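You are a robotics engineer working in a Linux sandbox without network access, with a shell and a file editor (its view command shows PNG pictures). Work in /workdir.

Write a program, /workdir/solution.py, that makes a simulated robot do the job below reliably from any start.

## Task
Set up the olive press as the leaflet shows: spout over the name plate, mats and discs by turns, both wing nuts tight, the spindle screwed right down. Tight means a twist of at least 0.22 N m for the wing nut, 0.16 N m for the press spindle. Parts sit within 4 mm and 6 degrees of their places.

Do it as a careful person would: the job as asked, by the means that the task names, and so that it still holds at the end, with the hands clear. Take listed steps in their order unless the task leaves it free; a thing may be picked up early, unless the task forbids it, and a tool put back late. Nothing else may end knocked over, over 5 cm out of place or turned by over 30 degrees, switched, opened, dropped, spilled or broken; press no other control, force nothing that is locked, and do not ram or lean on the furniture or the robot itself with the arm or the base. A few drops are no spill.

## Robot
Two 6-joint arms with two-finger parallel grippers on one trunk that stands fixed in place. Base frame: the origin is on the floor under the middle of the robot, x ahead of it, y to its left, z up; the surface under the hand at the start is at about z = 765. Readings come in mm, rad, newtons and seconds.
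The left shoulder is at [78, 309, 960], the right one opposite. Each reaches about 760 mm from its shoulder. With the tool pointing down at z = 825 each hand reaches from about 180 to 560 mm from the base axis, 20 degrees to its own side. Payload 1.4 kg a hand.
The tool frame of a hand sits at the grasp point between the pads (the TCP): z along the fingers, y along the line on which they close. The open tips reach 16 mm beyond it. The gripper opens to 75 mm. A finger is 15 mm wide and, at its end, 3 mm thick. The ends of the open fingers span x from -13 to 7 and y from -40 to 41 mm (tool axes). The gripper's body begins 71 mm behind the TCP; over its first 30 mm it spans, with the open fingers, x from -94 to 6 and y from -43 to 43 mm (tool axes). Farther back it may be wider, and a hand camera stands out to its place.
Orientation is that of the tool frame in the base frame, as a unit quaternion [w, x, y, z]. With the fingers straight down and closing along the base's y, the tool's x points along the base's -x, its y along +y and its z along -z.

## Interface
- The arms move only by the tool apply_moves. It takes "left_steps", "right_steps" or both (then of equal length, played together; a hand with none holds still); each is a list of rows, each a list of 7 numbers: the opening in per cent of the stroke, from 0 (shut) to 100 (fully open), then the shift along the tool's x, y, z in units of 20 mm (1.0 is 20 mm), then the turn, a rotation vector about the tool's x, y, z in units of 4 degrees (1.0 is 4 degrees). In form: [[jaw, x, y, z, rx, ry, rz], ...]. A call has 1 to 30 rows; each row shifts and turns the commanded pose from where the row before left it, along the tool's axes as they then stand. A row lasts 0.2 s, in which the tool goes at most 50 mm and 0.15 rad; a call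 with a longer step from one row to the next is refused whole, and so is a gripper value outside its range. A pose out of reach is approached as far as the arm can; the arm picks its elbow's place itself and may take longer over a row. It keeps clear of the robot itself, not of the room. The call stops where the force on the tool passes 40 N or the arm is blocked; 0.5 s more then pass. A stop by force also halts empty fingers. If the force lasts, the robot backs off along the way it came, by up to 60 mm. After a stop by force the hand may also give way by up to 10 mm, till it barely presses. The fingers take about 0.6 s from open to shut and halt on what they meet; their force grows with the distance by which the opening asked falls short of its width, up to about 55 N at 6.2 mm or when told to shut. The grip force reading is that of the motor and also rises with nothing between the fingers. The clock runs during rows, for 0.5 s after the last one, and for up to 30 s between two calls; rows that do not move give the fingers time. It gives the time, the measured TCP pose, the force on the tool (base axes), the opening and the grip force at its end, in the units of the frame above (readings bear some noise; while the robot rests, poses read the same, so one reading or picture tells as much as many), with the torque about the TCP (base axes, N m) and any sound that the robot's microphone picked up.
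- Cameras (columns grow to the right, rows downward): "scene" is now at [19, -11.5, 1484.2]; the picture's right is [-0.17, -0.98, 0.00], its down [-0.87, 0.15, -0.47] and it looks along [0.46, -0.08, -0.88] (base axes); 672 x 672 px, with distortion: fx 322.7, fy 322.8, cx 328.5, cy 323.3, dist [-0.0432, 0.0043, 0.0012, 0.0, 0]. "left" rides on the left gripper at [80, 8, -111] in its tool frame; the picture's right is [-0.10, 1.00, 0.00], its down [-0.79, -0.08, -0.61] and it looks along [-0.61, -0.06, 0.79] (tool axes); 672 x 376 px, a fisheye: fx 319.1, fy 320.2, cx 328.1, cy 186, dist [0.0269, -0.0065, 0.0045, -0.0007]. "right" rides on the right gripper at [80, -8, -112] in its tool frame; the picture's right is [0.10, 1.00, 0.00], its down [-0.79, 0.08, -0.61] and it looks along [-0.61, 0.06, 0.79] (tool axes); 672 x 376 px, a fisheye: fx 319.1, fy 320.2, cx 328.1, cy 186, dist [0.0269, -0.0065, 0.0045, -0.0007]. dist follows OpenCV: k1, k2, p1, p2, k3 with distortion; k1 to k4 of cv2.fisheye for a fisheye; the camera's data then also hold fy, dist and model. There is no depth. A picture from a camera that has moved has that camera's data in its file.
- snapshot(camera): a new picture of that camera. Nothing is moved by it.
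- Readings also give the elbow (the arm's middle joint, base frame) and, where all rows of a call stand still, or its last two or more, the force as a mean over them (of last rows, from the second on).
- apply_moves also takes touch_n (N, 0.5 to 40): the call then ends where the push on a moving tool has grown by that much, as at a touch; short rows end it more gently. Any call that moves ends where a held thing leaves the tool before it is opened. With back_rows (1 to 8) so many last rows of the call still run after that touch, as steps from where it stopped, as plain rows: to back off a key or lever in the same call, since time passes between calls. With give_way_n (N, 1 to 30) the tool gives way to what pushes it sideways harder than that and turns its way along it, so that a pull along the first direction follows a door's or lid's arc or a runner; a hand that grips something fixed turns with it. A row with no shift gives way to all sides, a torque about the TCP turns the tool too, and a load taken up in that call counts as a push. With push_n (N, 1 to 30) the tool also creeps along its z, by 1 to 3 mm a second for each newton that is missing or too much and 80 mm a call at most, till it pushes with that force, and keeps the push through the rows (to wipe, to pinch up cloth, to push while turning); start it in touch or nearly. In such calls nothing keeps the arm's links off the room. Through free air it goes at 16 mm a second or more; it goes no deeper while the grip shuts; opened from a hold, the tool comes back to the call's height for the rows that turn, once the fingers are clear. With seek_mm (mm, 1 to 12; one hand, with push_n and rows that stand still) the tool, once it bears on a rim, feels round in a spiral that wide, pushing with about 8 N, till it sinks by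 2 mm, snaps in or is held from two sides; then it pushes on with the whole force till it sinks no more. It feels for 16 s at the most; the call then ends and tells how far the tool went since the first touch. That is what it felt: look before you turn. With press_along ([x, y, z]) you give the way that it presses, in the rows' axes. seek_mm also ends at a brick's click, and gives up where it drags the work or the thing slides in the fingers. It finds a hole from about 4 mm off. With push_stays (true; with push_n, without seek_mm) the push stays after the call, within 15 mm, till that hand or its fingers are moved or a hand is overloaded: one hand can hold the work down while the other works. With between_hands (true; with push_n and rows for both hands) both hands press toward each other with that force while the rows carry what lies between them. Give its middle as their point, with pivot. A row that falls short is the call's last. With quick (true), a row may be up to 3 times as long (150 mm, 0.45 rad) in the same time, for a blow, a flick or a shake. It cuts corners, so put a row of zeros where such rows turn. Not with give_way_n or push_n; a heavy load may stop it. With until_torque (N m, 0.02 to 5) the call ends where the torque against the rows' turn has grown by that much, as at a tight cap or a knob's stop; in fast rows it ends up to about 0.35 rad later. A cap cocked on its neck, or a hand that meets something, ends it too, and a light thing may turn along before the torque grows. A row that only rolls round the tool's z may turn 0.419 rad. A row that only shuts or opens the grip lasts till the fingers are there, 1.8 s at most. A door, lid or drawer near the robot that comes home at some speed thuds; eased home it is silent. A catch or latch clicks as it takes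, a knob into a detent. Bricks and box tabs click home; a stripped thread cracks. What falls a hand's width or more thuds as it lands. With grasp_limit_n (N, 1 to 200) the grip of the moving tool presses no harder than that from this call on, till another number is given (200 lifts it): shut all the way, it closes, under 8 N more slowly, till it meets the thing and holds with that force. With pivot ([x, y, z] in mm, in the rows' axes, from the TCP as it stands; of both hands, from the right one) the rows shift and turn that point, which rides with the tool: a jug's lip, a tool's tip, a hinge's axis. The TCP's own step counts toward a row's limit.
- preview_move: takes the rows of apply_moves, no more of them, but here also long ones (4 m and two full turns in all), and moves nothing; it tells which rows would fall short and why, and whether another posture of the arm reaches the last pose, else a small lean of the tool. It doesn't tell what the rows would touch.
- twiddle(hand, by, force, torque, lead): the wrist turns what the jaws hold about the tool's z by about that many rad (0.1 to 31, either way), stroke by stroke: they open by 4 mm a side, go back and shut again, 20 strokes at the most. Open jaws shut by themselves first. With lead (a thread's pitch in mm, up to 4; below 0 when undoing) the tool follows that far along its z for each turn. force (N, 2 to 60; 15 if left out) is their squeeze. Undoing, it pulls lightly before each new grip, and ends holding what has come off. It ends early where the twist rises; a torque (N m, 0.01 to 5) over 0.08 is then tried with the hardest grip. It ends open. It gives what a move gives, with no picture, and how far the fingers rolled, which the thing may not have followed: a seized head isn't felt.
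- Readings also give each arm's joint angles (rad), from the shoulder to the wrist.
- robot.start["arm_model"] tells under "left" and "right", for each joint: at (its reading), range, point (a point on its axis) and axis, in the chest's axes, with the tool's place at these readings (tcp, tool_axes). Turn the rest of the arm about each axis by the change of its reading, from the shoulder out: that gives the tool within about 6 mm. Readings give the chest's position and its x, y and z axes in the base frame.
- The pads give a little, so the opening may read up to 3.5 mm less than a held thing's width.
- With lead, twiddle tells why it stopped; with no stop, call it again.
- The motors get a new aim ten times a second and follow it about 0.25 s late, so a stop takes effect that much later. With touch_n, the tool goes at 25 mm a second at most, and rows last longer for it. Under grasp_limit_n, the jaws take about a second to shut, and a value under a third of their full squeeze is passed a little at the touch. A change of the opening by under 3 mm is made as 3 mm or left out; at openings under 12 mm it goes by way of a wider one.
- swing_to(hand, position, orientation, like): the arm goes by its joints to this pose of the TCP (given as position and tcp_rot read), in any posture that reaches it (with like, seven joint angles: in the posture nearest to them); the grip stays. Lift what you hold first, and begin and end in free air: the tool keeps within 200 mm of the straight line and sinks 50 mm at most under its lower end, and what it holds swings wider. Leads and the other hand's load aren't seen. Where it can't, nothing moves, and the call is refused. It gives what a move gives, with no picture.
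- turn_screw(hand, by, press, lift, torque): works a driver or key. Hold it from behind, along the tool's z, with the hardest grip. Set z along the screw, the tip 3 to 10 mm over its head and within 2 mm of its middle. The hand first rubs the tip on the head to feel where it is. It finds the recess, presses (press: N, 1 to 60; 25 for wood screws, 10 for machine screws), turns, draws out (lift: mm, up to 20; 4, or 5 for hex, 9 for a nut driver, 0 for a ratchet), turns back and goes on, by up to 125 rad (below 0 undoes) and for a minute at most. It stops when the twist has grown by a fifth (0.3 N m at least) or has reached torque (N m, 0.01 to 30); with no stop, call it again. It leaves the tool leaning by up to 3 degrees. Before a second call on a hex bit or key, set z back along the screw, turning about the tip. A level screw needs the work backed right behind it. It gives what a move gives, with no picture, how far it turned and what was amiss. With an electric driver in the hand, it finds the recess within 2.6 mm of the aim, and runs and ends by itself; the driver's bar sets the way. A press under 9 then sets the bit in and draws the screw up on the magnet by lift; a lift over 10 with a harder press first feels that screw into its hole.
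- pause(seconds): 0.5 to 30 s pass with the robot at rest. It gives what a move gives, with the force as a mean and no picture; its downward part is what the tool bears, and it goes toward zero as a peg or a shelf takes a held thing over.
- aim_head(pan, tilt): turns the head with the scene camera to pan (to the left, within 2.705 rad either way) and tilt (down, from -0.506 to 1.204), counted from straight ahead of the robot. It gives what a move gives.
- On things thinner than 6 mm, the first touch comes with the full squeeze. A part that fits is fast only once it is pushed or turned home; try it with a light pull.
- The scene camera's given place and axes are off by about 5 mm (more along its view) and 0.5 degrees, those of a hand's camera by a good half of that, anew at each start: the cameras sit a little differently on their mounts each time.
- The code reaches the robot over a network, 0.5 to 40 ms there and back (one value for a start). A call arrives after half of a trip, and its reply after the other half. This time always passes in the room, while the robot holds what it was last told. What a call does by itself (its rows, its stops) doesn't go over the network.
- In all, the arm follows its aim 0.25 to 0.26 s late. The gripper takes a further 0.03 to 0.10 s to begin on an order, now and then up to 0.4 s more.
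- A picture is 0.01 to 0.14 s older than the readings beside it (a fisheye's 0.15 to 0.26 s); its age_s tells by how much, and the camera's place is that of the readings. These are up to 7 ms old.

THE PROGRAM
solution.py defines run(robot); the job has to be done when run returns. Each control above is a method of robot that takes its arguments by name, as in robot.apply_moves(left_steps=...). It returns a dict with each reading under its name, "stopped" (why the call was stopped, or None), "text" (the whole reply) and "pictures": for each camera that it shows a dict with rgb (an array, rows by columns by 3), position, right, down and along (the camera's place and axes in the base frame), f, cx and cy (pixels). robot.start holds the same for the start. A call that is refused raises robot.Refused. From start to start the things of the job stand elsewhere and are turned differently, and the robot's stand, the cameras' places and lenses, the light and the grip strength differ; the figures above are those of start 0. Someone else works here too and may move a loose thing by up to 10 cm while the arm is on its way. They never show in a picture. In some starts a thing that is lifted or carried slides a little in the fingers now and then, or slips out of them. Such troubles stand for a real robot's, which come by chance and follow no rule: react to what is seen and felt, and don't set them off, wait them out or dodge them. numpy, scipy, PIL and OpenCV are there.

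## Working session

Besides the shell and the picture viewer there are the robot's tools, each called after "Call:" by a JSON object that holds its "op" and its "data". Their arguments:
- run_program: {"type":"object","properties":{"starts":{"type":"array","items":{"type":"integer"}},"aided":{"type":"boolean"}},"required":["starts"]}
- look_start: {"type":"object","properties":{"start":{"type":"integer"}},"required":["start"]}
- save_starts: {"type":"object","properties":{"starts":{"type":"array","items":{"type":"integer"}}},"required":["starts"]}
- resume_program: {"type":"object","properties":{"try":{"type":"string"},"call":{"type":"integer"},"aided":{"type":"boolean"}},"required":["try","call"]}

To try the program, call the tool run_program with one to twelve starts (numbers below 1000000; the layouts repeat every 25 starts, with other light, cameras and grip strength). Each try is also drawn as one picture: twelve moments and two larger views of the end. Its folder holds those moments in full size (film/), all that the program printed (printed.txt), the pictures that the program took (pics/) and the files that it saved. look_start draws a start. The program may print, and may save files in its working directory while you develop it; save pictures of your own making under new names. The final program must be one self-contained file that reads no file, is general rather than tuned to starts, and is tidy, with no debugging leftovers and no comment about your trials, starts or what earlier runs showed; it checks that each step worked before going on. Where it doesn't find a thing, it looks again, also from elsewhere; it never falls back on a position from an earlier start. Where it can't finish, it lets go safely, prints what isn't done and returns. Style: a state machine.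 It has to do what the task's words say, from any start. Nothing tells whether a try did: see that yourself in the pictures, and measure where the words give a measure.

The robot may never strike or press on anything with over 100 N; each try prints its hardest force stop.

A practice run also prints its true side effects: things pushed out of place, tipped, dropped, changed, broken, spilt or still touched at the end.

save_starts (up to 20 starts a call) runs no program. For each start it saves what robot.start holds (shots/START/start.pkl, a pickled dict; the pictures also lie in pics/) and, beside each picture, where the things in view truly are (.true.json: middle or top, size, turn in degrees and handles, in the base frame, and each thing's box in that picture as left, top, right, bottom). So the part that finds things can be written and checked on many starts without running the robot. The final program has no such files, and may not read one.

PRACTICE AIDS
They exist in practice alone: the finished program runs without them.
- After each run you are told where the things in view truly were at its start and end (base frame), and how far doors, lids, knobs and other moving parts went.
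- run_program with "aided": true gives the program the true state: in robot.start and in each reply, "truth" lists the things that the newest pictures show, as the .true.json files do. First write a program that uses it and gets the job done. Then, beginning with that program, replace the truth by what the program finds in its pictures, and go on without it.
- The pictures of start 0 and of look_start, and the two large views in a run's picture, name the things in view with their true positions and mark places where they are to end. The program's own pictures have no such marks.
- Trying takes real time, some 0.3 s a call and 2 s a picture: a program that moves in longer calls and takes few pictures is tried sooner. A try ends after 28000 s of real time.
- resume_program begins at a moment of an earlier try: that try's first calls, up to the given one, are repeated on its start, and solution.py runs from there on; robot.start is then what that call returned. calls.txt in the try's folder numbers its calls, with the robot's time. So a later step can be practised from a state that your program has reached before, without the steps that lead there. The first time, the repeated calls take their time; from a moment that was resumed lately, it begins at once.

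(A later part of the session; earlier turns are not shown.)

```bash
cd /workdir && cat src/80_job.py
```

```text
# ------------------------------------------------------------------ the state machine

class Job:
    """Each state is a method that does one thing, checks it and returns the next state."""

    def __init__(self, robot):
        right, left = Arm(robot, "right"), Arm(robot, "left")
        right.other, left.other = left, right
        self.robot, self.world = robot, World([right, left])
        self.base, self.fitted = None, []
        self.part = self.hold = self.release = self.target = self.search = self.view = None
        self.astray, self.snug, self.strokes, self.sweep = True, False, 0, 0.0
        self.setbacks = collections.Counter()

    def run(self):
        state = self.survey
        while state:
            try:
                state = state()
            except (Setback, self.robot.Refused) as trouble:
                print("Setback with the %s: %s." % (self.step.name, trouble))
                self.setbacks[len(self.fitted)] += 1
                state = self.recover if self.setbacks[len(self.fitted)] < 14 else self.finish

    # -------------------------------------------------------------- what the states share

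    @property
    def step(self):
        return STEPS[len(self.fitted)]

    @property
    def seat(self):
        return self.base.T @ pose(p=(0, self.step.y, self.step.z))

    @property
    def receiver(self):
        return next(b for b in (self.base, *self.fitted) if b.name == self.step.onto)

    @property
    def mouth(self):
        """Where the part's foot enters, as a shift from its seat."""
        return apply(self.receiver.T, (0, self.step.y, self.step.mouth)) - self.seat[:3, 3]

    @property
    def unscrewed(self):
        """How far the nut or the spindle has still to go down."""
        return self.part.p[2] - self.seat[2, 3] + THREADS[self.part.name].length

    def loose(self, *names):
        return [b for b in self.world.named(*names) if b not in self.fitted]

    def missing(self, name):
        return sum(step.name == name for step in STEPS) - len(self.world.named(name))

    def room(self, arm, reserved=()):
        """What the arm keeps clear of, with the other arm as it stands and at the tool poses reserved for it."""
        postures = [arm.other.q] + [arm.other.joints(T)[0] for T in reserved]
        return Room([b for b in self.world.bodies if b.holder is not arm] + [b for q in postures for b in arm.other.bulk(q)])

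    def park(self, arm):
        T = pose(DOWN_POSE, shoulder(arm.hand) * [1, 1.55, 1] + [195, 0, 30])
        if np.linalg.norm(arm.aim[:3, 3] - T[:3, 3]) > 40:
            travel(arm, self.room(arm), T)

    def go(self, arm, T):
        self.park(arm.other)
        travel(arm, self.room(arm), T)

    def look(self, arm, poses=()):
        doubtful = [b for b in [self.part] + [self.receiver] * (self.step.onto == "pin") if b in self.world.bodies]
        self.view = self.world.look(arm, doubtful, poses)
        if any(self.view.refutes(b, 80) for b in self.world.named("tray", "base")):
            self.astray = True
            raise Setback("the base or a tray is not where it was")
        return self.view

    def plan(self, body):
        return plan_move(self.world, body, self.seat, (self.step.drop, self.mouth[2] + HOVER))

    def lose(self, body):
        """Forgets where a part is and begins a search round its last place."""
        if body.holder:
            self.world.detach(body.holder, np.eye(6))
        self.world.remove(body)
        self.seek([body])

    def seek(self, lost=()):
        self.search = Search(self.world, lost, {self.step.name: [self.seat[:3, 3] + share * self.mouth for share in (0, 1)]})

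    def watch(self, arm, slip=1.0):
        """Finds how the part lies in the fingers now."""
        body = arm.held
        if arm.opening < self.hold.grip.width - 8:
            raise Setback("it has slipped out of the fingers")
        self.world.loosen(body, slippage(arm.grip, slip))
        if not self.look(arm, twists(body.T, PARTS[body.name].twist * (slip > 1))).confirms(body):
            slips = [arm.T @ pose(rot([0, np.radians(a), 0]), np.add(PAD, (x, 0, z))) @ moved(arm.grip, np.negative(PAD))
                     for a in range(-40, 41, 10) for x in (-5, 0, 5) for z in (0, 5)]
            self.world.loosen(body, slippage(arm.grip, 3))
            if not self.look(arm, slips).confirms(body):
                raise Setback("it does not show between the fingers")

    def call_helper(self, helper, reserved=()):
        """Sets the idle arm's camera to look at the mouth from the side, if there is room for it."""
        target, side, room = self.seat[:3, 3] + self.mouth, np.sign(shoulder(helper.hand)[1]), self.room(helper, reserved)
        eyes = [around(target, side * bearing, rise, distance)
                for distance in (250, 300, 350) for bearing in (115, 130, 145, 100) for rise in (20, 30, 42)]
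        helper.set_jaws(STROKE)
        for T in itertools.islice(vantages(helper, room, target, eyes), 1):
            travel(helper, self.room(helper), T)

    def unsettle(self):
        """Allows for what handling may have shifted on the press; the pin leans freely in the pan's hole."""
        self.world.loosen(self.base, spread(0.3, 0, 0, 0.2))
        for body, step in zip(self.fitted, STEPS):
            self.world.loosen(body, spread(0.7, 0.2, 0.4, 0.4))
            if body.name == "pin":
                body.T = raised(self.fitted[0].T, step.z - STEPS[0].z)
                self.world.add(body, spread(0.6, 0.3, 5, 1))

    def study(self, arm, tray):
        """Learns the arm's errors, and which tray this is, from two pictures that also serve the search."""
        side, views = np.sign(shoulder(arm.hand)[1]), []
        for x, y, z, heading in ((-170, 30, 170, 0), (-30, 70, 165, -15)):
            self.go(arm, grasp(tray.p + (x, side * y, z), side * heading, 0))
            views.append(self.world.look(arm))
        best = likeliest(views, [Body("tray", shape, tray.T @ turn) for shape in TRAYS for turn in TWOFOLD], [])
        tray.shape, tray.T, self.view = best.shape, best.T, views[1]
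        self.world.absorb(arm, views[1], [tray])
        fit(views[0], [tray.copy()], block_diag(spread(2, 2, 0.5, 0.5), FIXED))
        return views

    # -------------------------------------------------------------- states

    def survey(self):
        """Finds the base, the trays and the leaflet, and has each arm study its tray."""
        world = self.world
        for arm in world.arms:
            self.park(arm)
        for pan, tilt in ((-0.12, 1.05), (0.15, 0.9), (-0.4, 1.2)):
            self.robot.aim_head(pan=pan, tilt=tilt)
            found = find_furniture(View(self.robot.snapshot(camera="scene")["pictures"]["scene"]))
            if found:
                break
        else:
            raise Setback("the base and the trays are not in view")
        for body in world.bodies:
            if not body.holder:
                world.remove(body)
        world.add_all(*found)
        trays = sorted(world.named("tray"), key=lambda b: b.p[1])
        views = [view for arm, tray in zip(world.arms, trays) for view in self.study(arm, tray)]
        before, self.base, self.astray = self.base, world.named("base")[0], False
        for body in self.fitted + [self.part] * bool(self.strokes):
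            body.T = self.base.T @ inv(before.T) @ body.T
            world.add(body, spread(2, 0.5, 1, 2))
        self.seek()
        for view in views:
            self.search.add(view)
        return self.choose

    def choose(self):
        """Decides what comes next."""
        if len(self.fitted) == len(STEPS):
            return self.finish
        if self.astray:
            return self.survey
        if self.search:
            return self.locate
        if self.strokes:
            return self.reach
        if self.part and self.part.holder:
            return self.carry
        (_, legs), self.part = min(((self.plan(b), b) for b in self.loose(self.step.name)), key=lambda choice: choice[0][0])
        if not legs:
            self.lose(self.part)
            raise Setback("no grip takes it to its seat")
        self.hold = legs[0][0][1]
        return self.pick

    def locate(self):
        """Looks for the missing parts in the pictures so far, and takes one more from elsewhere."""
        for name in PARTS:
            self.search.find(name, self.missing(name))
        if not any(map(self.missing, PARTS)) or len(self.search.eyes) > 11:
            self.search = None
            self.astray = not self.loose(self.step.name)
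            if self.astray:
                raise Setback("it is nowhere to be seen")
            return self.choose
        for arm, T in self.search.overlooks(self.view):
            if not arm.held and Room(self.world.bodies).hand_gap(T, STROKE) > 25:
                self.go(arm, T)
                arm.set_jaws(STROKE)
                self.search.add(self.look(arm))
                return self.locate
        self.astray = True
        raise Setback("no place is left to look from")

    def pick(self):
        """Checks that the part still lies there, takes it and lifts it clear."""
        body, hold, arm, part = self.part, self.hold, self.hold.arm, PARTS[self.part.name]
        body.T = body.T @ hold.turn
        planned = body.T @ hold.grip.T
        arm.set_jaws(hold.opening)
        self.go(arm, hold.back(planned))
        self.world.loosen(body, spread(2, 0.4, 1, 3))
        if not self.look(arm).confirms(body):
            self.lose(body)
            raise Setback("it is not where it was")
        x = difference(body.T @ hold.grip.T, planned)
        if np.linalg.norm(x[:3]) > 5 or np.degrees(np.linalg.norm(x[3:])) > 9:
            raise Setback("it lies otherwise than it seemed")
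        rise = lift_height(Room(self.world.others(body)), body)
        close_on(hold, body.T @ hold.grip.T, part.squeeze)
        grip = pose_in_fingers(arm, body, hold.grip)
        self.world.attach(body, arm, grip, slippage(grip, 0.5))
        arm.weight = part.weight
        arm.relax()
        arm.line(raised(arm.aim, rise), 4.0, shake=0.3)
        self.watch(arm, 1.5)
        return self.carry

    def carry(self):
        """Brings the held part over its seat, or over a free spot where it can be gripped anew."""
        arm = self.part.holder
        _, legs = self.plan(self.part)
        legs = legs or plan_move(self.world, self.part)[1]
        if not legs:
            raise Setback("it cannot be put anywhere as it is held")
        berth, self.hold = legs[0][1]
        self.target = berth.body.T @ self.hold.turn
        self.go(arm, raised(self.target, berth.rises[1]) @ inv(arm.grip))
        return self.fit if np.linalg.norm(berth.body.p - self.seat[:3, 3]) < 15 else self.set_down

    def set_down(self):
        arm = self.part.holder
        self.watch(arm, 1.0)
        arm.line(raised(self.target, -1) @ inv(arm.grip), 3.0, shake=0.6)
        self.world.detach(arm, spread(2, 1.5, 4, 5))
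        let_go(self.hold)
        if not self.look(arm).confirms(self.part):
            self.lose(self.part)
        return self.choose

    def fit(self):
        """Lines the part up with both cameras, lowers it onto its seat and lets it go."""
        body, arm, step = self.part, self.part.holder, self.step
        ends = [self.target @ turn @ inv(arm.grip) for turn in headings(-FIRST_TURN * (body.name in THREADS), 1, 30)]
        self.call_helper(arm.other, ends + [self.hold.back(T) for T in ends])
        for attempt in range(8):
            self.unsettle()
            self.watch(arm, 1.0)
            self.look(arm.other)
            seated = raised(self.seat, step.drop) @ self.hold.turn @ inv(arm.grip)
            mouth = self.mouth - step.drop * UP + rot_z(2.4 * attempt) @ [0.5 * np.sqrt(max(attempt - 1, 0)), 0, 0]
            arm.line(moved(seated, mouth + 8 * UP))
            arm.settle(moved(seated, mouth + 3.5 * UP), 0.5)
            if lower_into(arm, seated, mouth) and (body.name not in THREADS or start_thread(arm, THREADS[body.name].lead)):
                self.world.detach(arm, spread(1.5, 2, 2, 2))
                body.T = raised(body.T, -step.drop)
                let_go(self.hold)
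                return self.inspect
            arm.relax()
            arm.line(raised(arm.aim, mouth[2] + 9 - arm.miss(seated)[2]), 4.0)
            arm.line(moved(seated, mouth + 9 * UP), shake=0.6)
        raise Setback("it does not go onto the " + step.onto)

    def inspect(self):
        """Measures how the part sits."""
        body, arm = self.part, self.hold.arm
        self.unsettle()
        if body.name == "pin":
            body.T = self.seat
            self.world.add(body, spread(1, 1.5, 6, 1))
        views = [self.look(a) for a in (arm.other, arm)]
        if not any(view.confirms(body) for view in views):
            self.lose(body)
            raise Setback("it is not on its seat")
        if body.name in THREADS:
            self.strokes, self.snug = 1, False
            return self.choose
        off = inv(self.seat) @ body.T
        shift = np.linalg.norm(off[:3, 3] * [1, 1, 0.8])
        turn = max(abs(np.degrees(yaw_of(off))) * (body.name == "pan"), tilt_of(off) * (0.3 if body.name == "pin" else 0.7))
        if shift > 3.2 or turn > 4:
            raise Setback("it sits %.1f mm and %.1f degrees off" % (shift, turn))
        self.fitted.append(body)
        return self.choose

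    def reach(self):
        """Chooses the next stroke for the nut or the spindle, and checks from there how it stands on its thread."""
        body, thread, world = self.part, THREADS[self.part.name], self.world
        body.T = turned(yaw_of(body.T), [*self.seat[:2, 3], body.p[2]])
        berth = Berth(world.arms, Room(world.others(body)), body.copy(turned(0, self.seat[:3, 3] - thread.length * UP)),
                      thread.grips, ROUND, (max(self.unscrewed - 3, 0), max(self.unscrewed, 0) + 2))
        busy = self.hold.arm
        self.hold, self.release, self.sweep = plan_stroke(
            berth, yaw_of(body.T), lambda arm, grip: 40 * (arm is not busy) + 200 * (self.snug and not grip.firm))
        arm = self.hold.arm
        body.T = planned = body.T @ self.hold.turn
        arm.set_jaws(self.hold.opening)
        self.go(arm, self.hold.back(planned @ self.hold.grip.T))
        world.loosen(body, spread(0.4, 0.6, 0.3, 5))
        if not any(self.look(arm, twists(planned, degrees)).confirms(body) for degrees in (24, 88)):
            world.loosen(body, spread(1, 2, 1, 5))
            self.call_helper(arm.other)
            if not self.look(arm.other, twists(planned, 88)).confirms(body):
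                self.strokes = 0
                self.lose(body)
                raise Setback("it does not show on its thread")
        self.strokes += 1
        if self.strokes > 70:
            raise Setback("it does not come tight")
        behind = np.degrees(wrap(yaw_of(body.T) - yaw_of(planned)))
        self.sweep += behind
        return self.screw if abs(behind) < 10 else self.reach

    def screw(self):
        """Gives the nut or the spindle one stroke, and tightens it once it has come down."""
        body, thread, arm = self.part, THREADS[self.part.name], self.hold.arm
        body.T = turned(yaw_of(body.T), [*self.seat[:2, 3], body.p[2]])
        close_on(self.hold, body.T @ self.hold.grip.T, 22)
        arm.relax()
        before, self.snug = arm.T, True
        with contextlib.suppress(Interrupted):
            wind(arm, body.p, self.sweep, thread.lead, until_torque=0.2)
            self.snug = False
        rest = self.sweep + np.degrees(yaw_of(arm.T @ inv(before)))
        tight = self.snug and self.hold.grip.firm and tighten(arm, body.p, rest + 4, thread.torque)
        gone = yaw_of(arm.T @ inv(before))
        body.T = raised(body.T @ turned(gone), thread.lead * gone / (2 * np.pi))
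        let_go(self.release if rest < self.sweep / 2 else self.hold)
        if tight and self.unscrewed > 3:
            raise Setback("it is tight %.0f mm before it is down" % self.unscrewed)
        if tight:
            self.strokes = 0
            self.fitted.append(body)
        return self.choose

    def recover(self):
        """Opens the fingers unless they hold a part, and forgets parts that are no longer where they were."""
        for arm in self.world.arms:
            if arm.held and arm.opening < self.hold.grip.width - 8:
                self.lose(arm.held)
            if not arm.held and arm.jaw == 0:
                arm.set_jaws(min(max(arm.opening + 10, self.hold.opening), STROKE))
        return self.choose

    def finish(self):
        """Puts down what is held, takes the hands clear and tells what is left undone."""
        for arm in self.world.arms:
            with contextlib.suppress(Setback, self.robot.Refused):
                for _, (berth, self.hold) in plan_move(self.world, arm.held)[1] if arm.held else ():
                    self.target = berth.body.T @ self.hold.turn
                    self.go(arm, raised(self.target, 30) @ inv(arm.grip))
                    self.set_down()
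            with contextlib.suppress(Setback, self.robot.Refused):
                arm.set_jaws(max(arm.jaw, min(arm.opening + 10, STROKE)))
                if arm.held:
                    self.lose(arm.held)
                self.park(arm)
        undone = [step.name for step in STEPS[len(self.fitted):]]
        print("Not done: %s." % ", ".join(undone) if undone else "The press is set up.")


def run(robot):
    Job(robot).run()
```

```bash
cd /workdir && cat src/30_view.py src/32_search.py src/35_hand.py
```

```text
# ------------------------------------------------------------------ pictures

OPPONENT = np.array([[0.35, 0.45, 0.2], [1.1, -1.1, 0.0], [0.45, 0.45, -0.9]], np.float32)
CONFIRMED = 0.33


class View:
    """One picture with its lens and the camera's pose."""

    def __init__(self, picture):
        self.rgb = np.asarray(picture["rgb"], np.float32)
        self.colour = cv2.GaussianBlur(self.rgb, (0, 0), 0.6) @ OPPONENT.T
        self.focal = np.array([picture["f"], picture.get("fy", picture["f"])], float)
        self.centre = np.array([picture["cx"], picture["cy"]], float)
        self.dist = np.r_[picture.get("dist", []), np.zeros(5)]
        self.fisheye = picture.get("model") == "fisheye"
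        axes = np.column_stack([picture["right"], picture["down"], picture["along"]])
        self.T = pose(rot(rotvec(axes)), picture["position"])
        self.seen, self.felt = {}, None
        rows, columns = np.indices(self.rgb.shape[:2])
        self.free = (np.hypot(columns - self.centre[0], rows - self.centre[1]) < 1.09 * self.focal[0]).astype(np.uint8)
        self.free[:2] = self.free[-2:] = self.free[:, :2] = self.free[:, -2:] = 0

    def cover(self, corners):
        """Leaves out the part of the picture that a convex thing hides."""
        if np.all(apply(inv(self.T), corners)[:, 2] < 0):
            return
        outline = cv2.convexHull(self.project(corners).round().astype(np.int32))
        cv2.fillConvexPoly(self.free, outline, 0)
        cv2.polylines(self.free, [outline], True, 0, 6)

    def pixels(self, c):
        """Pixels of points given in the camera's frame."""
        k = self.dist
        if self.fisheye:
            r = np.hypot(c[..., 0], c[..., 1]) + 1e-9
            a = np.minimum(np.arctan2(r, c[..., 2]), 1.6)
            s = a * a
            xy = c[..., :2] * (a * (1 + s * (k[0] + s * (k[1] + s * (k[2] + s * k[3])))) / r)[..., None]
        else:
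            xy = np.clip(c[..., :2] / np.maximum(c[..., 2:], 1e-3), -3, 3)
            x, y, s = xy[..., 0], xy[..., 1], np.sum(xy * xy, -1)
            skew = np.stack([2 * k[2] * x * y + k[3] * (s + 2 * x * x), k[2] * (s + 2 * y * y) + 2 * k[3] * x * y], -1)
            xy = xy * (1 + s * (k[0] + s * (k[1] + s * k[4])))[..., None] + skew
        return xy * self.focal + self.centre

    def project(self, pts):
        return self.pixels((pts - self.T[:3, 3]) @ self.T[:3, :3])

    def shows(self, uv):
        return sample(self.free, uv, cv2.INTER_NEAREST) > 0

    def unhidden(self, pts, bodies):
        eye, clear = self.T[:3, 3], np.ones(len(pts), bool)
        sight = unit(pts - eye)
        for body in bodies:
            back = inv(body.T)
            to_middle = apply(body.T, body.shape.sphere[0]) - eye
            near = clear & (to_middle @ to_middle - (sight @ to_middle) ** 2 < body.shape.sphere[1] ** 2)
            if near.any():
                clear[near] = ~body.shape.hides(apply(back, eye), apply(back, pts[near]), -0.35)
        return clear

    def doubt(self, body):
        """The covariance of the body's pose as one picture gives it at best; its distance is the least sure."""
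        depth = np.r_[0.2 * (body.p - self.T[:3, 3]) / body.shape.sphere[1], 0, 0, 0]
        return spread(0.2, 0.2, 0.12, 0.12) + np.outer(depth, depth)

    def confirms(self, body):
        return self.seen.get(body, (0, 0))[0] > CONFIRMED

    def refutes(self, body, least):
        share, amount = self.seen.get(body, (0, 0))
        return share < 0.22 and amount > least

    def tints(self, body, others=()):
        """The logarithms of red over green and green over blue at points of the body."""
        uv = self.project(body.core[self.unhidden(body.core, others)])
        return -np.diff(np.log(sample(self.rgb, uv[self.shows(uv)]) + 12), axis=1)


def sample(image, uv, how=cv2.INTER_LINEAR):
    flat = np.asarray(uv, np.float32).reshape(-1, 2)
    padded = np.zeros((len(flat) // 1024 + 1, 1024, 2), np.float32)
    padded.reshape(-1, 2)[:len(flat)] = flat
    values = cv2.remap(image, padded, None, how, borderMode=cv2.BORDER_CONSTANT)
    return values.reshape(-1, *image.shape[2:])[:len(flat)].reshape(*np.shape(uv)[:-1], *image.shape[2:])


class Outline:
    """The edge points of some bodies that a view should show."""

    def __init__(self, view, bodies, others=(), whole=False):
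        eye = view.T[:3, 3]
        rows = []
        for i, body in enumerate(bodies):
            r = body.shape.seen_from(apply(inv(body.T), eye))
            R = body.T[:3, :3].T
            rows.append(np.c_[r[:, :3] @ R + body.p, r[:, 3:6] @ R, r[:, 6:9] @ R, r[:, 9:], np.full(len(r), i)])
        rows = np.vstack(rows)
        rows = rows[whole | view.shows(view.project(rows[:, :3]))]
        rows = rows[view.unhidden(rows[:, :3], [*bodies, *others])]
        self.points, self.hint = rows[:, :3], rows[:, 9:12]
        self.owner = rows[:, -1].astype(int)
        self.faintness = np.array([[body.shape.faintness] for body in bodies])[self.owner]
        self.uv = view.project(self.points)
        run = (view.project(self.points + 0.1 * rows[:, 3:6]) - self.uv) * 10
        self.run = unit(run)
        self.normal = self.run[:, ::-1] * [1, -1]
        outward = np.sum((view.project(self.points + 0.3 * rows[:, 6:9]) - self.uv) * self.normal, 1)
        self.normal[outward < 0] *= -1
        self.weight = rows[:, 12] * np.minimum(np.linalg.norm(run, axis=1) / 5.0, 1.0)
        self.slope = np.stack([np.sum((view.project(self.points + 0.05 * e) - self.uv) * self.normal, 1) * 20
                               for e in np.eye(3)], 1)

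    def motion(self, centre):
        """How each point moves across its edge, in pixels, for a shift and a turn about the centre."""
        return np.c_[self.slope, np.cross(self.points - centre, self.slope)]

    def steps(self, view, reach):
        """The strength of the colour step across each edge point, at each pixel out to reach."""
        across = np.arange(-reach - 1, reach + 2)[None, :, None, None] * self.normal[:, None, None]
        uv = self.uv[:, None, None] + across + np.array([-2.0, -0.7, 0.7, 2.0])[:, None] * self.run[:, None, None]
        colour = sample(view.colour, uv).mean(2)
        step = (colour[:, 2:] - colour[:, :-2]) * (170.0 / (colour[:, 1:-1, :1] + 50.0))
        unsure = 1 - np.linalg.norm(self.hint, axis=1, keepdims=True)
        strength = np.maximum(1.3 * np.sum(step * unit(self.hint)[:, None], 2), unsure * np.linalg.norm(step, axis=2))
        free = view.shows(uv[:, :, 1])
        return strength * self.faintness, free[:, 2:] & free[:, :-2]

    def search(self, view, reach, keep=4):
        """Offsets and credibility of the best few picture edges near each point."""
        s, free = self.steps(view, reach + 1)
        mid, before, after = s[:, 1:-1], s[:, :-2], s[:, 2:]
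        peak = np.where((mid > before) & (mid >= after) & free[:, :-2] & free[:, 2:], mid, 0.0)
        offset = np.arange(-reach, reach + 1) + np.clip(0.5 * (after - before) / (2 * mid - before - after + 1e-6), -1, 1)
        best = np.argsort(-peak, 1)[:, :keep]
        peak = np.take_along_axis(peak, best, 1)
        credit = peak ** 2 / (peak ** 2 + 14.0 ** 2) * np.sqrt(peak / (peak[:, :1] + 1e-6))
        return np.take_along_axis(offset, best, 1), credit


def snap(view, body, cov, others):
    """Of many poses drawn from the body's covariance, the one that best matches the picture's edges."""
    o = Outline(view, [body], others)
    root = np.linalg.cholesky(cov)
    J = o.motion(body.p) @ root
    reach = int(min(3.5 * np.linalg.norm(J, axis=1).max(), 40)) + 3
    s, free = o.steps(view, reach)
    ridges = free * (s >= np.roll(s, 1, 1)) * (s >= np.roll(s, -1, 1)) * s ** 2 / (s ** 2 + 24.0 ** 2)
    random, best = np.random.default_rng(0), np.zeros((40, 6))
    for scale, blur in ((1.2, 2.0), (0.4, 1.5), (0.15, 1.2), (0.06, 0.9)):
        credit = np.minimum(cv2.GaussianBlur(ridges, (9, 1), blur) * blur * 2.5, 1) * o.weight[:, None]
        draws = np.vstack([best, np.tile(best, (100, 1)) + scale * random.normal(size=(4000, 6))])
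        cells = np.clip(np.round(draws @ J.T).astype(int) + reach, 0, 2 * reach)
        best = draws[np.argsort(0.2 * np.sum(draws ** 2, 1) - credit[np.arange(len(J)), cells].sum(1))[:40]]
    return nudged(body.T, root @ best[0])


def fit(view, bodies, cov, others=(), reaches=(10, 4, 2), means=None):
    """Moves the camera and the bodies, within their joint covariance, onto the picture's edges.

    Gives each body's share of edge found, the weight of its edge in view, and the new covariance.
    """
    movers = [view, *bodies]
    means = means or [m.T for m in movers]
    prior = np.linalg.inv(cov)
    for reach in reaches:
        o = Outline(view, bodies, others)
        offsets, credit = o.search(view, reach)
        J = np.zeros((len(o.uv), len(cov)))
        J[:, :6] = -o.motion(view.T[:3, 3])
        for i, body in enumerate(bodies):
            J[o.owner == i, 6 * i + 6:6 * i + 12] = o.motion(body.p)[o.owner == i]
        gone = np.concatenate([difference(m.T, T) for m, T in zip(movers, means)])
        x = np.zeros(len(cov))
        for width in np.geomspace(max(reach / 2.0, 0.9), max(reach / 6.0, 0.7), 8):
            miss = offsets - (J @ x)[:, None]
            match = credit * np.exp(-0.5 * (miss / width) ** 2)
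            match *= (o.weight / (match.sum(1) + 0.25) / (1.5 * width) ** 2)[:, None]
            H = (J.T * match.sum(1)) @ J + prior
            x = np.linalg.solve(H, J.T @ np.sum(match * offsets, 1) - prior @ gone)
        for i, m in enumerate(movers):
            m.T = nudged(m.T, x[6 * i:6 * i + 6])
    found = np.max(credit * np.exp(-0.5 * (offsets - (J @ x)[:, None]) ** 2), 1, initial=0.0)
    amount = np.bincount(o.owner, o.weight, len(bodies))
    return np.bincount(o.owner, o.weight * found, len(bodies)) / (amount + 1.0), amount, np.linalg.inv(H)


def fit_one(view, body, cov, others=(), reaches=(10, 4, 2)):
    """Fits one body with the camera held still."""
    share, amount, cov = fit(view, [body], block_diag(FIXED, cov), others, reaches)
    return share[0], amount[0], cov[6:, 6:]


# ------------------------------------------------------------------ searching a picture

HINTS = np.array([ANY, GREEN, RED, YELLOW, LIGHT], float)
DIRECTIONS, CELLS = 16, 56


class EdgeMaps:
    """For each colour hint and direction, how well each pixel's neighbourhood shows such an edge."""

    def __init__(self, view):
        self.view = view
        gain = 170.0 / (view.colour[..., :1] + 50.0)
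        gx, gy = (cv2.Sobel(view.colour, -1, *axis, scale=0.25) * gain for axis in ((1, 0), (0, 1)))
        whole = np.sum(gx * gx + gy * gy, 2) + 1e-3
        self.maps = np.zeros((len(HINTS), DIRECTIONS, *whole.shape), np.uint8)
        disc = cv2.getStructuringElement(cv2.MORPH_ELLIPSE, (5, 5))
        for k in range(DIRECTIONS):
            step = gx * np.float32(np.cos(2 * np.pi * k / DIRECTIONS)) + gy * np.float32(np.sin(2 * np.pi * k / DIRECTIONS))
            power = np.sum(step * step, 2)
            square = (power / whole) ** 3
            for i, hint in enumerate(HINTS):
                s = (1.3 * np.maximum(step @ hint.astype(np.float32), 0)) ** 2 if hint.any() else power
                near = cv2.dilate((square * 250 * s / (s + 22.0 ** 2)).astype(np.uint8), disc)
                self.maps[i, k] = (cv2.blur(near, (3, 3)) + 1) * view.free

    def best_shift(self, body, span):
        """The score and the pose of the body's best match within a square about its place."""
        o = Outline(self.view, [body], whole=True)
        total = np.cumsum(o.weight)
        chosen = np.searchsorted(total, (np.arange(48) + 0.5) / 48 * total[-1])
        hint = np.argmax(o.hint[chosen] @ HINTS.T, 1)
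        way = np.round(np.arctan2(*o.normal[chosen].T[::-1]) * DIRECTIONS / (2 * np.pi)).astype(int) % DIRECTIONS
        knots, cells = np.linspace(-0.5, 0.5, 4), np.linspace(-0.5, 0.5, CELLS)
        blend = (np.vander(cells, 4) @ np.linalg.inv(np.vander(knots))).astype(np.float32)
        shifts = span * np.stack(np.meshgrid(knots, knots, [0.0], indexing="ij"), -1)[:, :, 0]
        uv = self.view.project(o.points[chosen, None, None] + shifts).astype(np.float32) + 0.5
        height, width = self.view.free.shape
        u, v = (np.clip(blend @ uv[..., i] @ blend.T, 0, n - 1).astype(np.int32) for i, n in enumerate((width, height)))
        hits = self.maps.take(v * width + u + ((hint * DIRECTIONS + way) * height * width).astype(np.int32)[:, None, None])
        score = hits.sum(0, np.int32) / (250.0 * (0.7 * np.maximum(np.count_nonzero(hits, 0), 24) + 0.3 * 48))
        i, j = np.unravel_index(score.argmax(), score.shape)
        return score[i, j], pose(p=(span * cells[i], span * cells[j], 0)) @ body.T

    def candidates(self, body, stances, centres, span, most, plausible=lambda body: True):
        """The best few poses of a body in any of these stances near any of these places."""
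        found = [self.best_shift(body.copy(pose(p=centre) @ stance), span) for centre in centres for stance in stances]
        kept = []
        for score, T in sorted(found, key=lambda f: -f[0])[:60]:
            crowd = sum(np.linalg.norm(T[:3, 3] - other[:3, 3]) < 25 for other in kept)
            if score > 0.3 and len(kept) < most and crowd < 2 and plausible(body.copy(T)):
                kept.append(T)
        return kept


def tiles(lo, hi, span):
    xs, ys = ((a + b) / 2 + span * (np.arange(n) - (n - 1) / 2) for a, b in zip(lo, hi) for n in [int((b - a) / span) + 1])
    return [np.array([x, y, TABLE]) for x in xs for y in ys]


def likeliest(views, choices, others):
    """That one of several poses or shapes of a thing for which the pictures hold the most evidence."""
    def evidence(body):
        fits = [fit_one(view, body.copy(), spread(1, 1, 1, 2), others, (5, 2)) for view in views
                if np.linalg.norm(body.p - view.T[:3, 3]) < 520]
        return sum((share - 0.25) * amount for share, amount, _ in fits)
    return max(choices, key=evidence)


# ------------------------------------------------------------------ the gripper

STROKE = 75.0
FINGER = (((7, -6), (0, 3), 13.5), ((7, -34), (0, 8.5), -16.0), ((7.5, -65), (2, 23.5), -54.0), ((7, -70), (3, 24), -72.0))


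def finger_corners(opening):
    """The corners of the convex pieces of both fingers, in the tool's frame."""
    pieces = []
    for side in (1, -1):
        cuts = [[(x, side * (opening / 2 + y), z) for x in xs for y in ys] for xs, ys, z in FINGER]
        pieces += [np.array(a + b) for a, b in zip(cuts, cuts[1:])]
    return pieces


def block_corners(xs, ys, zs):
    return np.array([(x, y, z) for x in xs for y in ys for z in zs], float)


class Hull:
    """The whole hand at one opening, as convex pieces."""

    def __init__(self, opening):
        ring = [(29 * np.cos(a) - 44, 29 * np.sin(a)) for a in np.arange(8) * np.pi / 4]
        pieces = finger_corners(opening) + [
            block_corners((6, -94), (-43, 43), (-63, -90)), block_corners((72, 106), (-22, 22), (-104, -140)),
            block_corners((-20, 80), (-12, 12), (-110, -128)), np.array([(x, y, z) for x, y in ring for z in (-86, -196)])]
        for side in (1, -1):
            pieces.append(np.array([(x, side * (opening / 2 + y), z) for x, z, ys in (
                (-47, -32, (2, 5)), (-47, -72, (2, 23)), (-94, -57, (2, 16)), (-94, -72, (2, 16))) for y in ys]))
        self.pieces, self.corners = pieces, np.unique(np.vstack(pieces), axis=0)
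        planes = [np.unique(ConvexHull(p).equations.round(4), axis=0) for p in pieces]
        self.planes, self.firsts = np.vstack(planes), np.cumsum([0] + [len(p) for p in planes[:-1]])

    def distance(self, pts):
        return np.maximum.reduceat(self.planes[:, :3] @ pts.T + self.planes[:, 3:], self.firsts).min(0)


hull_at = functools.lru_cache(None)(Hull)


def bulk(*boxes):
    s = Shape(20.0)
    for lo, hi in boxes:
        s.box(lo, hi)
        s.box_edges(lo, hi)
    return s


HAND_BULK = bulk(((-34, -47, -30), (8, 47, 14)), ((-94, -62, -90), (8, 62, -30)), ((-75, -32, -240), (106, 32, -90)))
FOREARM_BULK = bulk(((-45, -45, -40), (45, 45, FORE + 40)))


def finger_edges():
    s = Shape()
    g = STROKE / 2
    for side in (1, -1):
        s.spacing = 3.0
        s.line((6.76, side * (g + 2.8), 10), (6.27, side * (g + 8.13), -16), (0, side, 0), hint=DARK, **PAINTED)
        s.line((6.27, side * (g + 8.84), -16), (7.49, side * (g + 23.17), -54), (0, side, 0), hint=DARK, **PAINTED)
        s.line((-9.71, side * g, 10), (-46.78, side * (g + 2.08), -32), (-1, 0, 1), hint=DARK, **PAINTED)
        s.spacing = 0.6
        s.line((5.76, side * (g - 0.3), 13.32), (6.76, side * (g + 1), 13.32), UP, hint=DARK, crease=6.0, **PAINTED)
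    return s


def camera_mount(picture, tool):
    """The hand camera's true pose on the tool, from a picture of the open fingers."""
    view = View(picture)
    view.T = inv(tool) @ view.T
    cov = block_diag(spread(2.5, 2.5, 0.25, 0.25), FIXED)
    fit(view, [Body("fingers", finger_edges(), np.eye(4))], cov, reaches=(20, 12, 12, 6, 4, 3, 2, 2))
    return view.T
```

```bash
cd /workdir && cat src/40_arm.py src/50_world.py src/55_find.py
```

```text
# ------------------------------------------------------------------ the arms

STIFFNESS = np.array([80e3, 80e3, 80e3, 10e3, 10e3, 10e3])
FRICTION = np.radians([0.1, 0.27, 0.24, 0.24, 0.15, 0.1])
SHAKE = np.radians([0.4, 0.8, -0.8, 0.8, -0.65, 0.65])
TREMOR = (1, -0.85, 0.72, -0.6, 0.5, -0.4, 0.3, -0.2, 0)
# An arm's errors: joint offsets, sag per N m, the pose of its foot, and a rest that depends on the posture.
ERROR_MEAN = np.r_[np.zeros(6), np.radians([0, 0.04, 0.05, 0.3, 1.0, 0]), 0, 0, -1, 0, np.radians(-0.6), 0, np.zeros(6)]
ERROR_SPREAD = np.r_[np.radians([0.3, 0.5, 0.6, 3.0, 1.5, 2.0, 1e-3, 0.05, 0.12, 0.25, 1.0, 1e-3]),
                     13, 6, 2, np.radians([0.25, 0.4, 0.01]), 0.7, 0.7, 0.6, np.radians([0.15, 0.15, 0.15])]
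REST = slice(18, 24)


class Arm:
    """One arm: its readings, its errors and the rows that move it."""

    def __init__(self, robot, hand):
        self.robot, self.hand, self.other = robot, hand, None
        self.errors = ERROR_MEAN.copy()
        self.held, self.weight = None, 0.0
        self.q, self.travel, self.known = np.zeros(6), 0.0, (None, None)
        self.read(robot.start)
        self.command, self.jaw, self.play = self.reading.copy(), STROKE, 0.0
        self.relax()
        self.mount = camera_mount(robot.start["pictures"][hand], self.reading)

    def read(self, reply):
        w, x, y, z = reply[self.hand + "_tcp_rot"]
        self.reading = pose(Rotation.from_quat([x, y, z, w]).as_matrix(), reply[self.hand + "_position"])
        self.opening = reply[self.hand + "_opening"]
        self.force, self.torque = np.array(reply[self.hand + "_wrist_force"]), np.array(reply[self.hand + "_ft_torque"])
        a, side = reply[self.hand + "_joint angles"], 1 if self.hand == "right" else -1
        q = np.array([side * a[0], a[1], a[3], a[4], side * (np.pi / 2 - a[5]), -side * a[6]])
        self.travel += np.linalg.norm(q - self.q)
        self.q = q

    def shift(self, x):
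        self.errors = self.errors + x

    def bend(self, q, errors):
        """By how much the joints truly stand off their readings."""
        T, points, axes = arm_frames(self.hand, q)
        load = np.zeros(6)
        for centre, newtons, n in (((points[1] + points[2]) / 2, 11.8, 2), ((points[2] + points[3]) / 2, 9.8, 3),
                                   (points[4], 4.9, 4), (apply(T, [-35, 0, -100]), 8.8, 6)):
            lever = (centre - points[:n]) / 1000
            load[:n] += newtons * (lever[:, 0] * axes[:n, 1] - lever[:, 1] * axes[:n, 0])
        return errors[:6] + errors[6:12] * load - [self.play, 0, 0, 0, 0, 0]

    def footing(self, errors):
        foot = pose(p=shoulder(self.hand))
        return nudged(foot, errors[12:18]) @ inv(foot)

    def true_pose(self, q, errors=None):
        """Where the tool truly is when the joints read q."""
        e = self.errors if errors is None else errors
        return self.footing(e) @ arm_frames(self.hand, q + self.bend(q, e))[0] @ nudged(np.eye(4), e[REST])

    @property
    def T(self):
        key = (self.q.tobytes(), self.errors.tobytes(), self.play)
        if key != self.known[0]:
            self.known = (key, self.true_pose(self.q))
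        return self.known[1]

    @property
    def grip(self):
        return self.held.local if self.held else np.eye(4)

    def joints(self, T):
        """The readings at which the tool truly is at T, and the spare reach there; rougher for many poses at once."""
        true, spare = joints_for(self.hand, inv(self.footing(self.errors)) @ T @ inv(nudged(np.eye(4), self.errors[REST])))
        q = true - self.errors[:6]
        for _ in range(2 if T.ndim == 2 else 0):
            q = true - self.bend(q, self.errors)
        return q, spare

    def send(self, postures, **options):
        """Commands these joint angles, one row each."""
        rows, ends = [], []
        for q in postures:
            T = arm_frames(self.hand, np.clip(q, LIMITS[:, 0] + 0.01, LIMITS[:, 1] - 0.01))[0]
            at = before = ends[-1] if ends else self.command
            step = difference(T, before)
            n = int(max(np.linalg.norm(step[:3]) / 48, np.linalg.norm(step[3:]) / 0.145)) + 1
            for k in range(n):
                D = inv(at) @ nudged(before, step * (k + 1) / n)
                shift, turn = D[:3, 3].round(1), np.degrees(rotvec(D[:3, :3])).round(2)
                at = at @ pose(rot(np.radians(turn)), shift)
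                ends.append(at)
                rows.append([100 * self.jaw / STROKE, *(shift / 20).tolist(), *(turn / 4).tolist()])
        for i in range(0, len(rows), 30):
            reply = self.robot.apply_moves(**{self.hand + "_steps": rows[i:i + 30]}, **options)
            self.read(reply)
            self.other.read(reply)
            self.command = self.reading.copy() if reply["stopped"] else ends[i:i + 30][-1]
            self.play = np.radians(0.1) * np.tanh((joints_for(self.hand, self.command)[0][0] - self.q[0]) / 0.002)
            if reply["stopped"]:
                self.relax()
                raise Interrupted(reply["stopped"])

    def relax(self):
        """Takes the place where the arm has got to as its goal."""
        self.goal, self.lead, self.trim = self.q.copy(), np.zeros(6), np.zeros(6)

    def follow(self, postures, shake=0.0, press=0.0, **options):
        """Takes the joints through these angles, leading each by its friction; a dying tremor frees them from it at the end."""
        commands = []
        for q in postures:
            self.lead, self.goal = np.clip(self.lead + (q - self.goal), -FRICTION, FRICTION), q
            lifting = jacobian(self.hand, q, apply(arm_frames(self.hand, q)[0], self.grip[:3, 3]))[2]
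            middle = q + self.trim + lifting * (self.weight - press) / STIFFNESS
            commands.append(middle + self.lead)
        if shake:
            self.lead = np.zeros(6)
            commands += [middle + a * SHAKE for a in TREMOR if abs(a) <= shake]
        self.send(commands, **options)

    @property
    def aim(self):
        return self.true_pose(self.goal)

    def reaches(self, T):
        return ease_of(*self.joints(T)) > -2.5

    def trace(self, poses, **how):
        if not all(map(self.reaches, poses)):
            raise Setback("a pose is out of the %s arm's reach" % self.hand)
        self.follow([self.joints(T)[0] for T in poses], **how)

    def line(self, T, step=10.0, **how):
        start = self.aim
        x = difference(T, start)
        n = int(max(np.linalg.norm(x[:3]), 100 * np.linalg.norm(x[3:])) / step) + 1
        self.trace([nudged(start, x * k / n) for k in range(1, n + 1)], **how)

    def miss(self, T):
        """By how much the tool, or the foot of what it holds, stands off its place for the tool pose T."""
        return ((self.T - T) @ self.grip)[:3, 3]

    def settle(self, T, within=0.6, tries=4):
        """Brings the tool to T, trimming the command by what is missing."""
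        for _ in range(tries):
            self.line(T, 6.0, shake=1.0)
            if np.linalg.norm(self.miss(T) * [1, 1, 0.4]) < within:
                return
            self.trim += 0.35 * (self.goal - self.q)

    def set_jaws(self, opening, **options):
        if opening != self.jaw or options:
            self.jaw = float(opening)
            self.send([joints_for(self.hand, self.command)[0]], **options)

    def bulk(self, q):
        """The hand and the forearm at these joint angles, as things that the other arm keeps clear of."""
        _, points, axes = arm_frames(self.hand, q)
        along = unit(points[3] - points[2])
        forearm = pose(np.column_stack([np.cross(axes[2], along), axes[2], along]), points[2])
        return [Body("hand", HAND_BULK, self.true_pose(q)), Body("forearm", FOREARM_BULK, self.footing(self.errors) @ forearm)]

    def view(self):
        view = View(self.robot.snapshot(camera=self.hand)["pictures"][self.hand])
        T = self.T
        view.T = T @ self.mount
        side = 1 if self.hand == "right" else -1
        rack = block_corners((6, -20), (-side * (self.opening / 2 + 20), side * (36 - self.opening / 2)), (-64, -80))
        for corners in (*finger_corners(self.opening), rack, block_corners((5, -90), (-40, 0, 40), (-73, -120))):
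            view.cover(apply(T, corners))
        return view

    def slope(self, local):
        """How the pose of something on the tool changes with each of the arm's errors."""
        T = self.T @ local
        steps = np.diag(ERROR_SPREAD * 0.01)
        return np.array([difference(self.true_pose(self.q, self.errors + d) @ local, T) / d.sum() for d in steps]).T


# ------------------------------------------------------------------ what is known of the room

def about(point, origin, cov):
    """The covariance of a pose at origin whose turns, as given in cov, are about another point."""
    L = np.eye(6)
    L[:3, 3:] = np.cross(np.eye(3), np.subtract(origin, point)).T
    return L @ cov @ L.T


def slippage(grip, size):
    """The covariance of a thing's slip between the pads."""
    return about((1, 0, 7), grip[:3, 3], np.diag(np.r_[1, 0.3, 1, np.radians([0.7, 2, 1.2])] ** 2) * size ** 2)


class World:
    """One Kalman filter over the arms' errors and the poses of the things on the table."""

    def __init__(self, arms):
        self.arms, self.members, self.cov = list(arms), [], np.zeros((0, 0))
        for arm in arms:
            cov, H = np.diag(ERROR_SPREAD ** 2), arm.slope(np.eye(4))[:3]
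            self.add(arm, cov - cov @ H.T @ np.linalg.solve(H @ cov @ H.T + 25 * np.eye(3), H @ cov))

    @property
    def bodies(self):
        return [m for m, _ in self.members if isinstance(m, Body)]

    def named(self, *names):
        return [b for b in self.bodies if b.name in names]

    def others(self, *bodies):
        return [b for b in self.bodies if b not in bodies]

    def rows(self, member):
        first = 0
        for m, size in self.members:
            if m is member:
                return np.arange(first, first + size)
            first += size
        return np.zeros(0, int)

    def add(self, member, cov):
        self.remove(member)
        self.members.append((member, len(cov)))
        self.cov = block_diag(self.cov, cov)

    def add_all(self, bodies, cov):
        self.members += [(body, 6) for body in bodies]
        self.cov = block_diag(self.cov, cov)

    def remove(self, member):
        rows = self.rows(member)
        self.cov = np.delete(np.delete(self.cov, rows, 0), rows, 1)
        self.members = [entry for entry in self.members if entry[0] is not member]

    def loosen(self, member, cov):
        rows = self.rows(member)
        self.cov[np.ix_(rows, rows)] += cov

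    def attach(self, body, arm, grip, cov):
        body.holder, body.local, arm.held = arm, grip, body
        self.add(body, cov)

    def detach(self, arm, cov):
        body, T = arm.held, arm.held.T
        body.holder, body.local, arm.held, arm.weight = None, T, None, 0.0
        self.add(body, cov)

    def forget_rest(self, arm):
        """Lets the posture's share of the arm's errors fade as the arm travels."""
        kept, arm.travel = np.exp(-0.02 - arm.travel / 1.0), 0.0
        rows = self.rows(arm)[REST]
        arm.errors[REST] *= kept
        self.cov[rows] *= kept
        self.cov[:, rows] *= kept
        self.cov[rows, rows] += (1 - kept ** 2) * ERROR_SPREAD[REST] ** 2

    def absorb(self, arm, view, bodies, widely=False):
        """Corrects the arm's errors and the poses by those of the bodies that the picture confirms."""
        view.T = arm.T @ arm.mount
        outline = Outline(view, bodies, self.others(*bodies))
        bodies = [b for b, amount in zip(bodies, np.bincount(outline.owner, outline.weight, len(bodies))) if amount > 6]
        while bodies:
            H = np.zeros((6 + 6 * len(bodies), len(self.cov)))
            H[:6, self.rows(arm)] = arm.slope(arm.mount)
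            for i, body in enumerate(bodies):
                H[6 * i + 6:6 * i + 12, self.rows(body)] = body.axes
                if body.holder:
                    H[6 * i + 6:6 * i + 12, self.rows(body.holder)] = body.holder.slope(body.local)
            before = H @ self.cov @ H.T + block_diag(spread(0.25, 0.25, 0.08, 0.08), *map(view.doubt, bodies))
            blur = max(np.sqrt(np.trace(before[3:6, 3:6])) * view.focal[0], 1.5 * np.sqrt(np.diag(before)[6:].max()))
            means, others = [m.T for m in (view, *bodies)], self.others(*bodies)
            if widely:
                reaches, copies = (4, 3, 2), [b.copy(snap(view, b, np.linalg.inv(np.linalg.inv(before)[6:, 6:]), others)) for b in bodies]
            else:
                reaches, copies = [r for r in (40, 24, 14, 8) if r < 4 * blur] + [5, 3, 2], [b.copy() for b in bodies]
            share, amount, after = fit(view, copies, before, others, reaches, means)
            view.seen.update(zip(bodies, zip(share, amount)))
            if share.min() > CONFIRMED:
                change = np.concatenate([difference(m.T, T) for m, T in zip((view, *copies), means)])
                gain = np.linalg.solve(before, H @ self.cov).T
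                self.cov -= gain @ (before - after) @ gain.T
                self.cov = (self.cov + self.cov.T) / 2
                for member, _ in self.members:
                    member.shift(gain[self.rows(member)] @ change)
            view.T = arm.T @ arm.mount
            bodies = [b for b, s in zip(bodies, share) if share.min() <= CONFIRMED < s]

    def look(self, arm, doubtful=(), poses=()):
        """Takes a picture and learns from it. Doubtful bodies are sought widely, the first from the likeliest of some poses."""
        self.forget_rest(arm)
        view = arm.view()
        for corners in hull_at(round(arm.other.opening)).pieces:
            view.cover(apply(arm.other.T, corners))
        pitch = self.rows(arm)[3]
        if self.cov[pitch, pitch] > np.radians(1.0) ** 2:
            self.absorb(arm, view, self.named("tray", "base"))
        self.absorb(arm, view, self.others(*doubtful))
        if len(poses) > 1:
            doubtful[0].T = likeliest([view], [doubtful[0].copy(T) for T in poses], self.others(doubtful[0])).T
        for body in doubtful:
            self.allow_leap(view, body)
            self.absorb(arm, view, [body], widely=True)
        return view

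    def allow_leap(self, view, body):
        """Gives up a body's known pose if the picture speaks clearly for one well off it, as after a slip or a push."""
        small, large = (slippage(body.local, size) if body.holder else spread(1, 0.6, 1, 2) * size ** 2 for size in (0.7, 3.5))
        others, wide = self.others(body), body.axes @ large @ body.axes.T
        share, amount, _ = fit_one(view, body.copy(), body.axes @ small @ body.axes.T, others, (4, 3, 2))
        if amount > 15:
            far = body.copy(snap(view, body, wide, others))
            if fit_one(view, far, wide, others, (4, 3, 2))[0] > max(share + 0.08, CONFIRMED + 0.05):
                self.loosen(body, large)


# ------------------------------------------------------------------ finding things

LOOSE, PERCHED, SOCKETED = spread(6, 8, 10, 8), spread(3, 5, 6, 8), spread(1, 0.2, 1.5, 8)


def find_furniture(view):
    """The base, the trays and the leaflet in the head camera's picture, with their joint covariance."""
    maps, found = EdgeMaps(view), []
    for name, stances, count in (("base", headings(-90, 91, 6), 1), ("tray", headings(-135, 45, 4), 2),
                                 ("leaflet", headings(-45, 46, 3), 1)):
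        pattern = Body(name, SHAPES[name], np.eye(4))
        tries = [pattern.copy(T) for T in maps.candidates(pattern, stances, tiles((200, -550), (790, 550), 300), 300, 9)]
        shares = {b: fit_one(view, b, spread(8, 6, 0.5, 3), found[:1], (6, 4, 3, 2))[0] for b in tries}
        for body in sorted(tries, key=lambda b: -shares[b]):
            same = [b for b in found if b.name == name]
            if shares[body] > 0.42 and len(same) < count and all(np.linalg.norm(body.p - b.p) > 230 for b in same):
                found.append(body)
        if name != "leaflet" and sum(b.name == name for b in found) < count:
            return None
    for body in found:
        body.T = turned(yaw_of(body.T), [*body.p[:2], TABLE])
    cov = block_diag(spread(5, 7, 0.5, 0.5), *[spread(25, 0.05, 0.02, 4)] * len(found))
    return found, fit(view, found, cov, reaches=(6, 4, 3, 2))[2][6:, 6:] + block_diag(*[spread(1, 0.01, 0.01, 0.3)] * len(found))


class Search:
    """The pictures taken in search of missing parts; these may be as they were lost, or on perches on the press."""

    def __init__(self, world, lost, perches):
        self.world, self.lost, self.perches = world, lost, perches
        self.views, self.eyes, self.maps, self.leads = [], [], {}, {}
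        middles = np.array([b.p[:2] for b in world.named("tray", "base")])
        self.bounds = middles.min(0) - (210, 250), middles.max(0) + (170, 250)
        self.ground = np.array(tiles(*self.bounds, 25))
        self.need = 0.1 + sum(np.exp(-np.sum((self.ground - b.p)[:, :2] ** 2, 1) / 140 ** 2) for b in lost or world.named("tray"))

    def covered(self, view):
        return view.shows(view.project(self.ground)) * np.clip(2.2 - np.linalg.norm(self.ground - view.T[:3, 3], axis=1) / 240, 0, 1)

    def add(self, view):
        self.need *= 1 - 0.6 * self.covered(view)
        self.eyes.append(view.T[:3, 3])
        felt = np.vstack([view.tints(tray) for tray in self.world.named("tray")])
        if len(felt) > 10:
            view.felt = np.median(felt, 0)
            self.views.append(view)

    def overlooks(self, sample_view):
        """Arms and tool poses over and between the trays, those first that show the most ground still to be searched."""
        middles = np.array([b.p[:2] for b in self.world.named("tray")])
        view, found = copy.copy(sample_view), []
        for arm, spot, heading, pitch in itertools.product(
                self.world.arms, tiles(middles.min(0) - (230, 120), middles.max(0) + (70, 120), 50), (-30, 0, 30), (0, 20)):
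            T = grasp(spot + 165 * UP, heading, pitch)
            view.T = T @ arm.mount
            if ease_of(*joints_for(arm.hand, T)) > 15 and all(np.linalg.norm(view.T[:3, 3] - eye) > 70 for eye in self.eyes):
                found.append((self.covered(view) @ self.need, arm, T))
        return [(arm, T) for _, arm, T in sorted(found, key=lambda f: -f[0])]

    def leads_in(self, view, name):
        """Poses in which the view may show such a part, each with the evidence that it needs and its covariance."""
        if view not in self.maps:
            self.maps[view] = EdgeMaps(view)
        base, pattern, upright = self.world.named("base")[0], Body(name, SHAPES[name], np.eye(4)), PARTS[name].rests[0]
        centres = [c + (FELT + 3) * UP for c in tiles(*self.bounds, 130)] + list(apply(base.T, [(0, y, BASE_TOP) for y in (-50, 50)]))
        centres = [c for c in centres if np.linalg.norm(c - view.T[:3, 3]) < 450
                   and view.shows(view.project(np.array(tiles(c[:2] - 65, c[:2] + 65, 30)))).mean() > 0.15]
        for rest in PARTS[name].rests:
            stances = headings(0, rest.period, rest.step, rest.T)
            for T in self.maps[view].candidates(pattern, stances, centres, 130, 6, lambda b: self.colour_share(b, [view]) > 0.2):
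                yield T, rest.evidence, LOOSE
        yield from ((b.T, upright.evidence, LOOSE) for b in self.lost if b.name == name)
        stands = [(apply(b.T, b.shape.sockets[name]), 2.5, SOCKETED) for b in self.world.named("tray") if name in b.shape.sockets]
        for foot, evidence, cov in stands + [(foot, upright.evidence, PERCHED) for foot in self.perches.get(name, ())]:
            stances = [pattern.copy(moved(T, foot)) for T in headings(0, upright.period, 10)]
            yield likeliest([view], stances, self.world.bodies).T, evidence, cov

    def colour_share(self, body, views):
        tint = np.array(PARTS[body.name].tint)
        tints = np.vstack([view.tints(body, self.world.bodies) - view.felt for view in views])
        return np.sum(np.linalg.norm((tints - tint[:2]) / tint[2:], axis=1) < 1) / (len(tints) + 5)

    def weigh(self, body, first, cov):
        """Fits a lead in all views near it; gives the evidence for it and its covariance."""
        others = self.world.bodies
        views = sorted((v for v in self.views if v is first or np.linalg.norm(body.p - v.T[:3, 3]) < 520),
                       key=lambda v: (v is not first) * np.linalg.norm(body.p - v.T[:3, 3]))
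        for view in views:
            trial = body.copy()
            share, amount, after = fit_one(view, trial, cov + spread(0.5, 0.2, 0.3, 0.3), others, (8, 5, 3, 2))
            if share > 0.25 and amount > 8:
                body.T, cov = trial.T, after
            elif view is first:
                return 0.0, cov
        share, amount = np.array([fit_one(v, body.copy(), spread(0.7, 0.7, 1, 1), others, (2,))[:2] for v in views]).T
        colour = self.colour_share(body, views)
        return (share - 0.3) @ amount * min(colour + 0.2, 0.7) * (share @ amount > 0.4 * (amount.sum() + 3) and colour > 0.25), cov

    def find(self, name, count):
        """Adds up to so many parts of this kind to the world."""
        found = []
        for view in self.views if count else ():
            if (view, name) not in self.leads:
                self.leads[view, name] = list(self.leads_in(view, name))
            for T, needed, cov in self.leads[view, name]:
                body = Body(name, SHAPES[name], T)
                evidence, cov = self.weigh(body, view, cov)
                found.append((evidence / needed, cov, body))
        for evidence, cov, body in sorted(found, key=lambda f: -f[0]):
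            room = Room(self.world.bodies)
            if count and evidence > 1 and np.mean(room.distances(body.core) < 0) < 0.25 and room.load_gap(body.shape, body.T) < 9:
                alike = dict(pan=headings(0, 360, 5), beam=[tipped(0, a, 10) for a in range(0, 360, 15)]).get(name, [UPRIGHT])
                body.T = likeliest(self.views, [body.copy(body.T @ T) for T in alike], self.world.bodies).T
                self.world.add(body, cov + spread(0.7, 0.3, 1, 2))
                count -= 1
```

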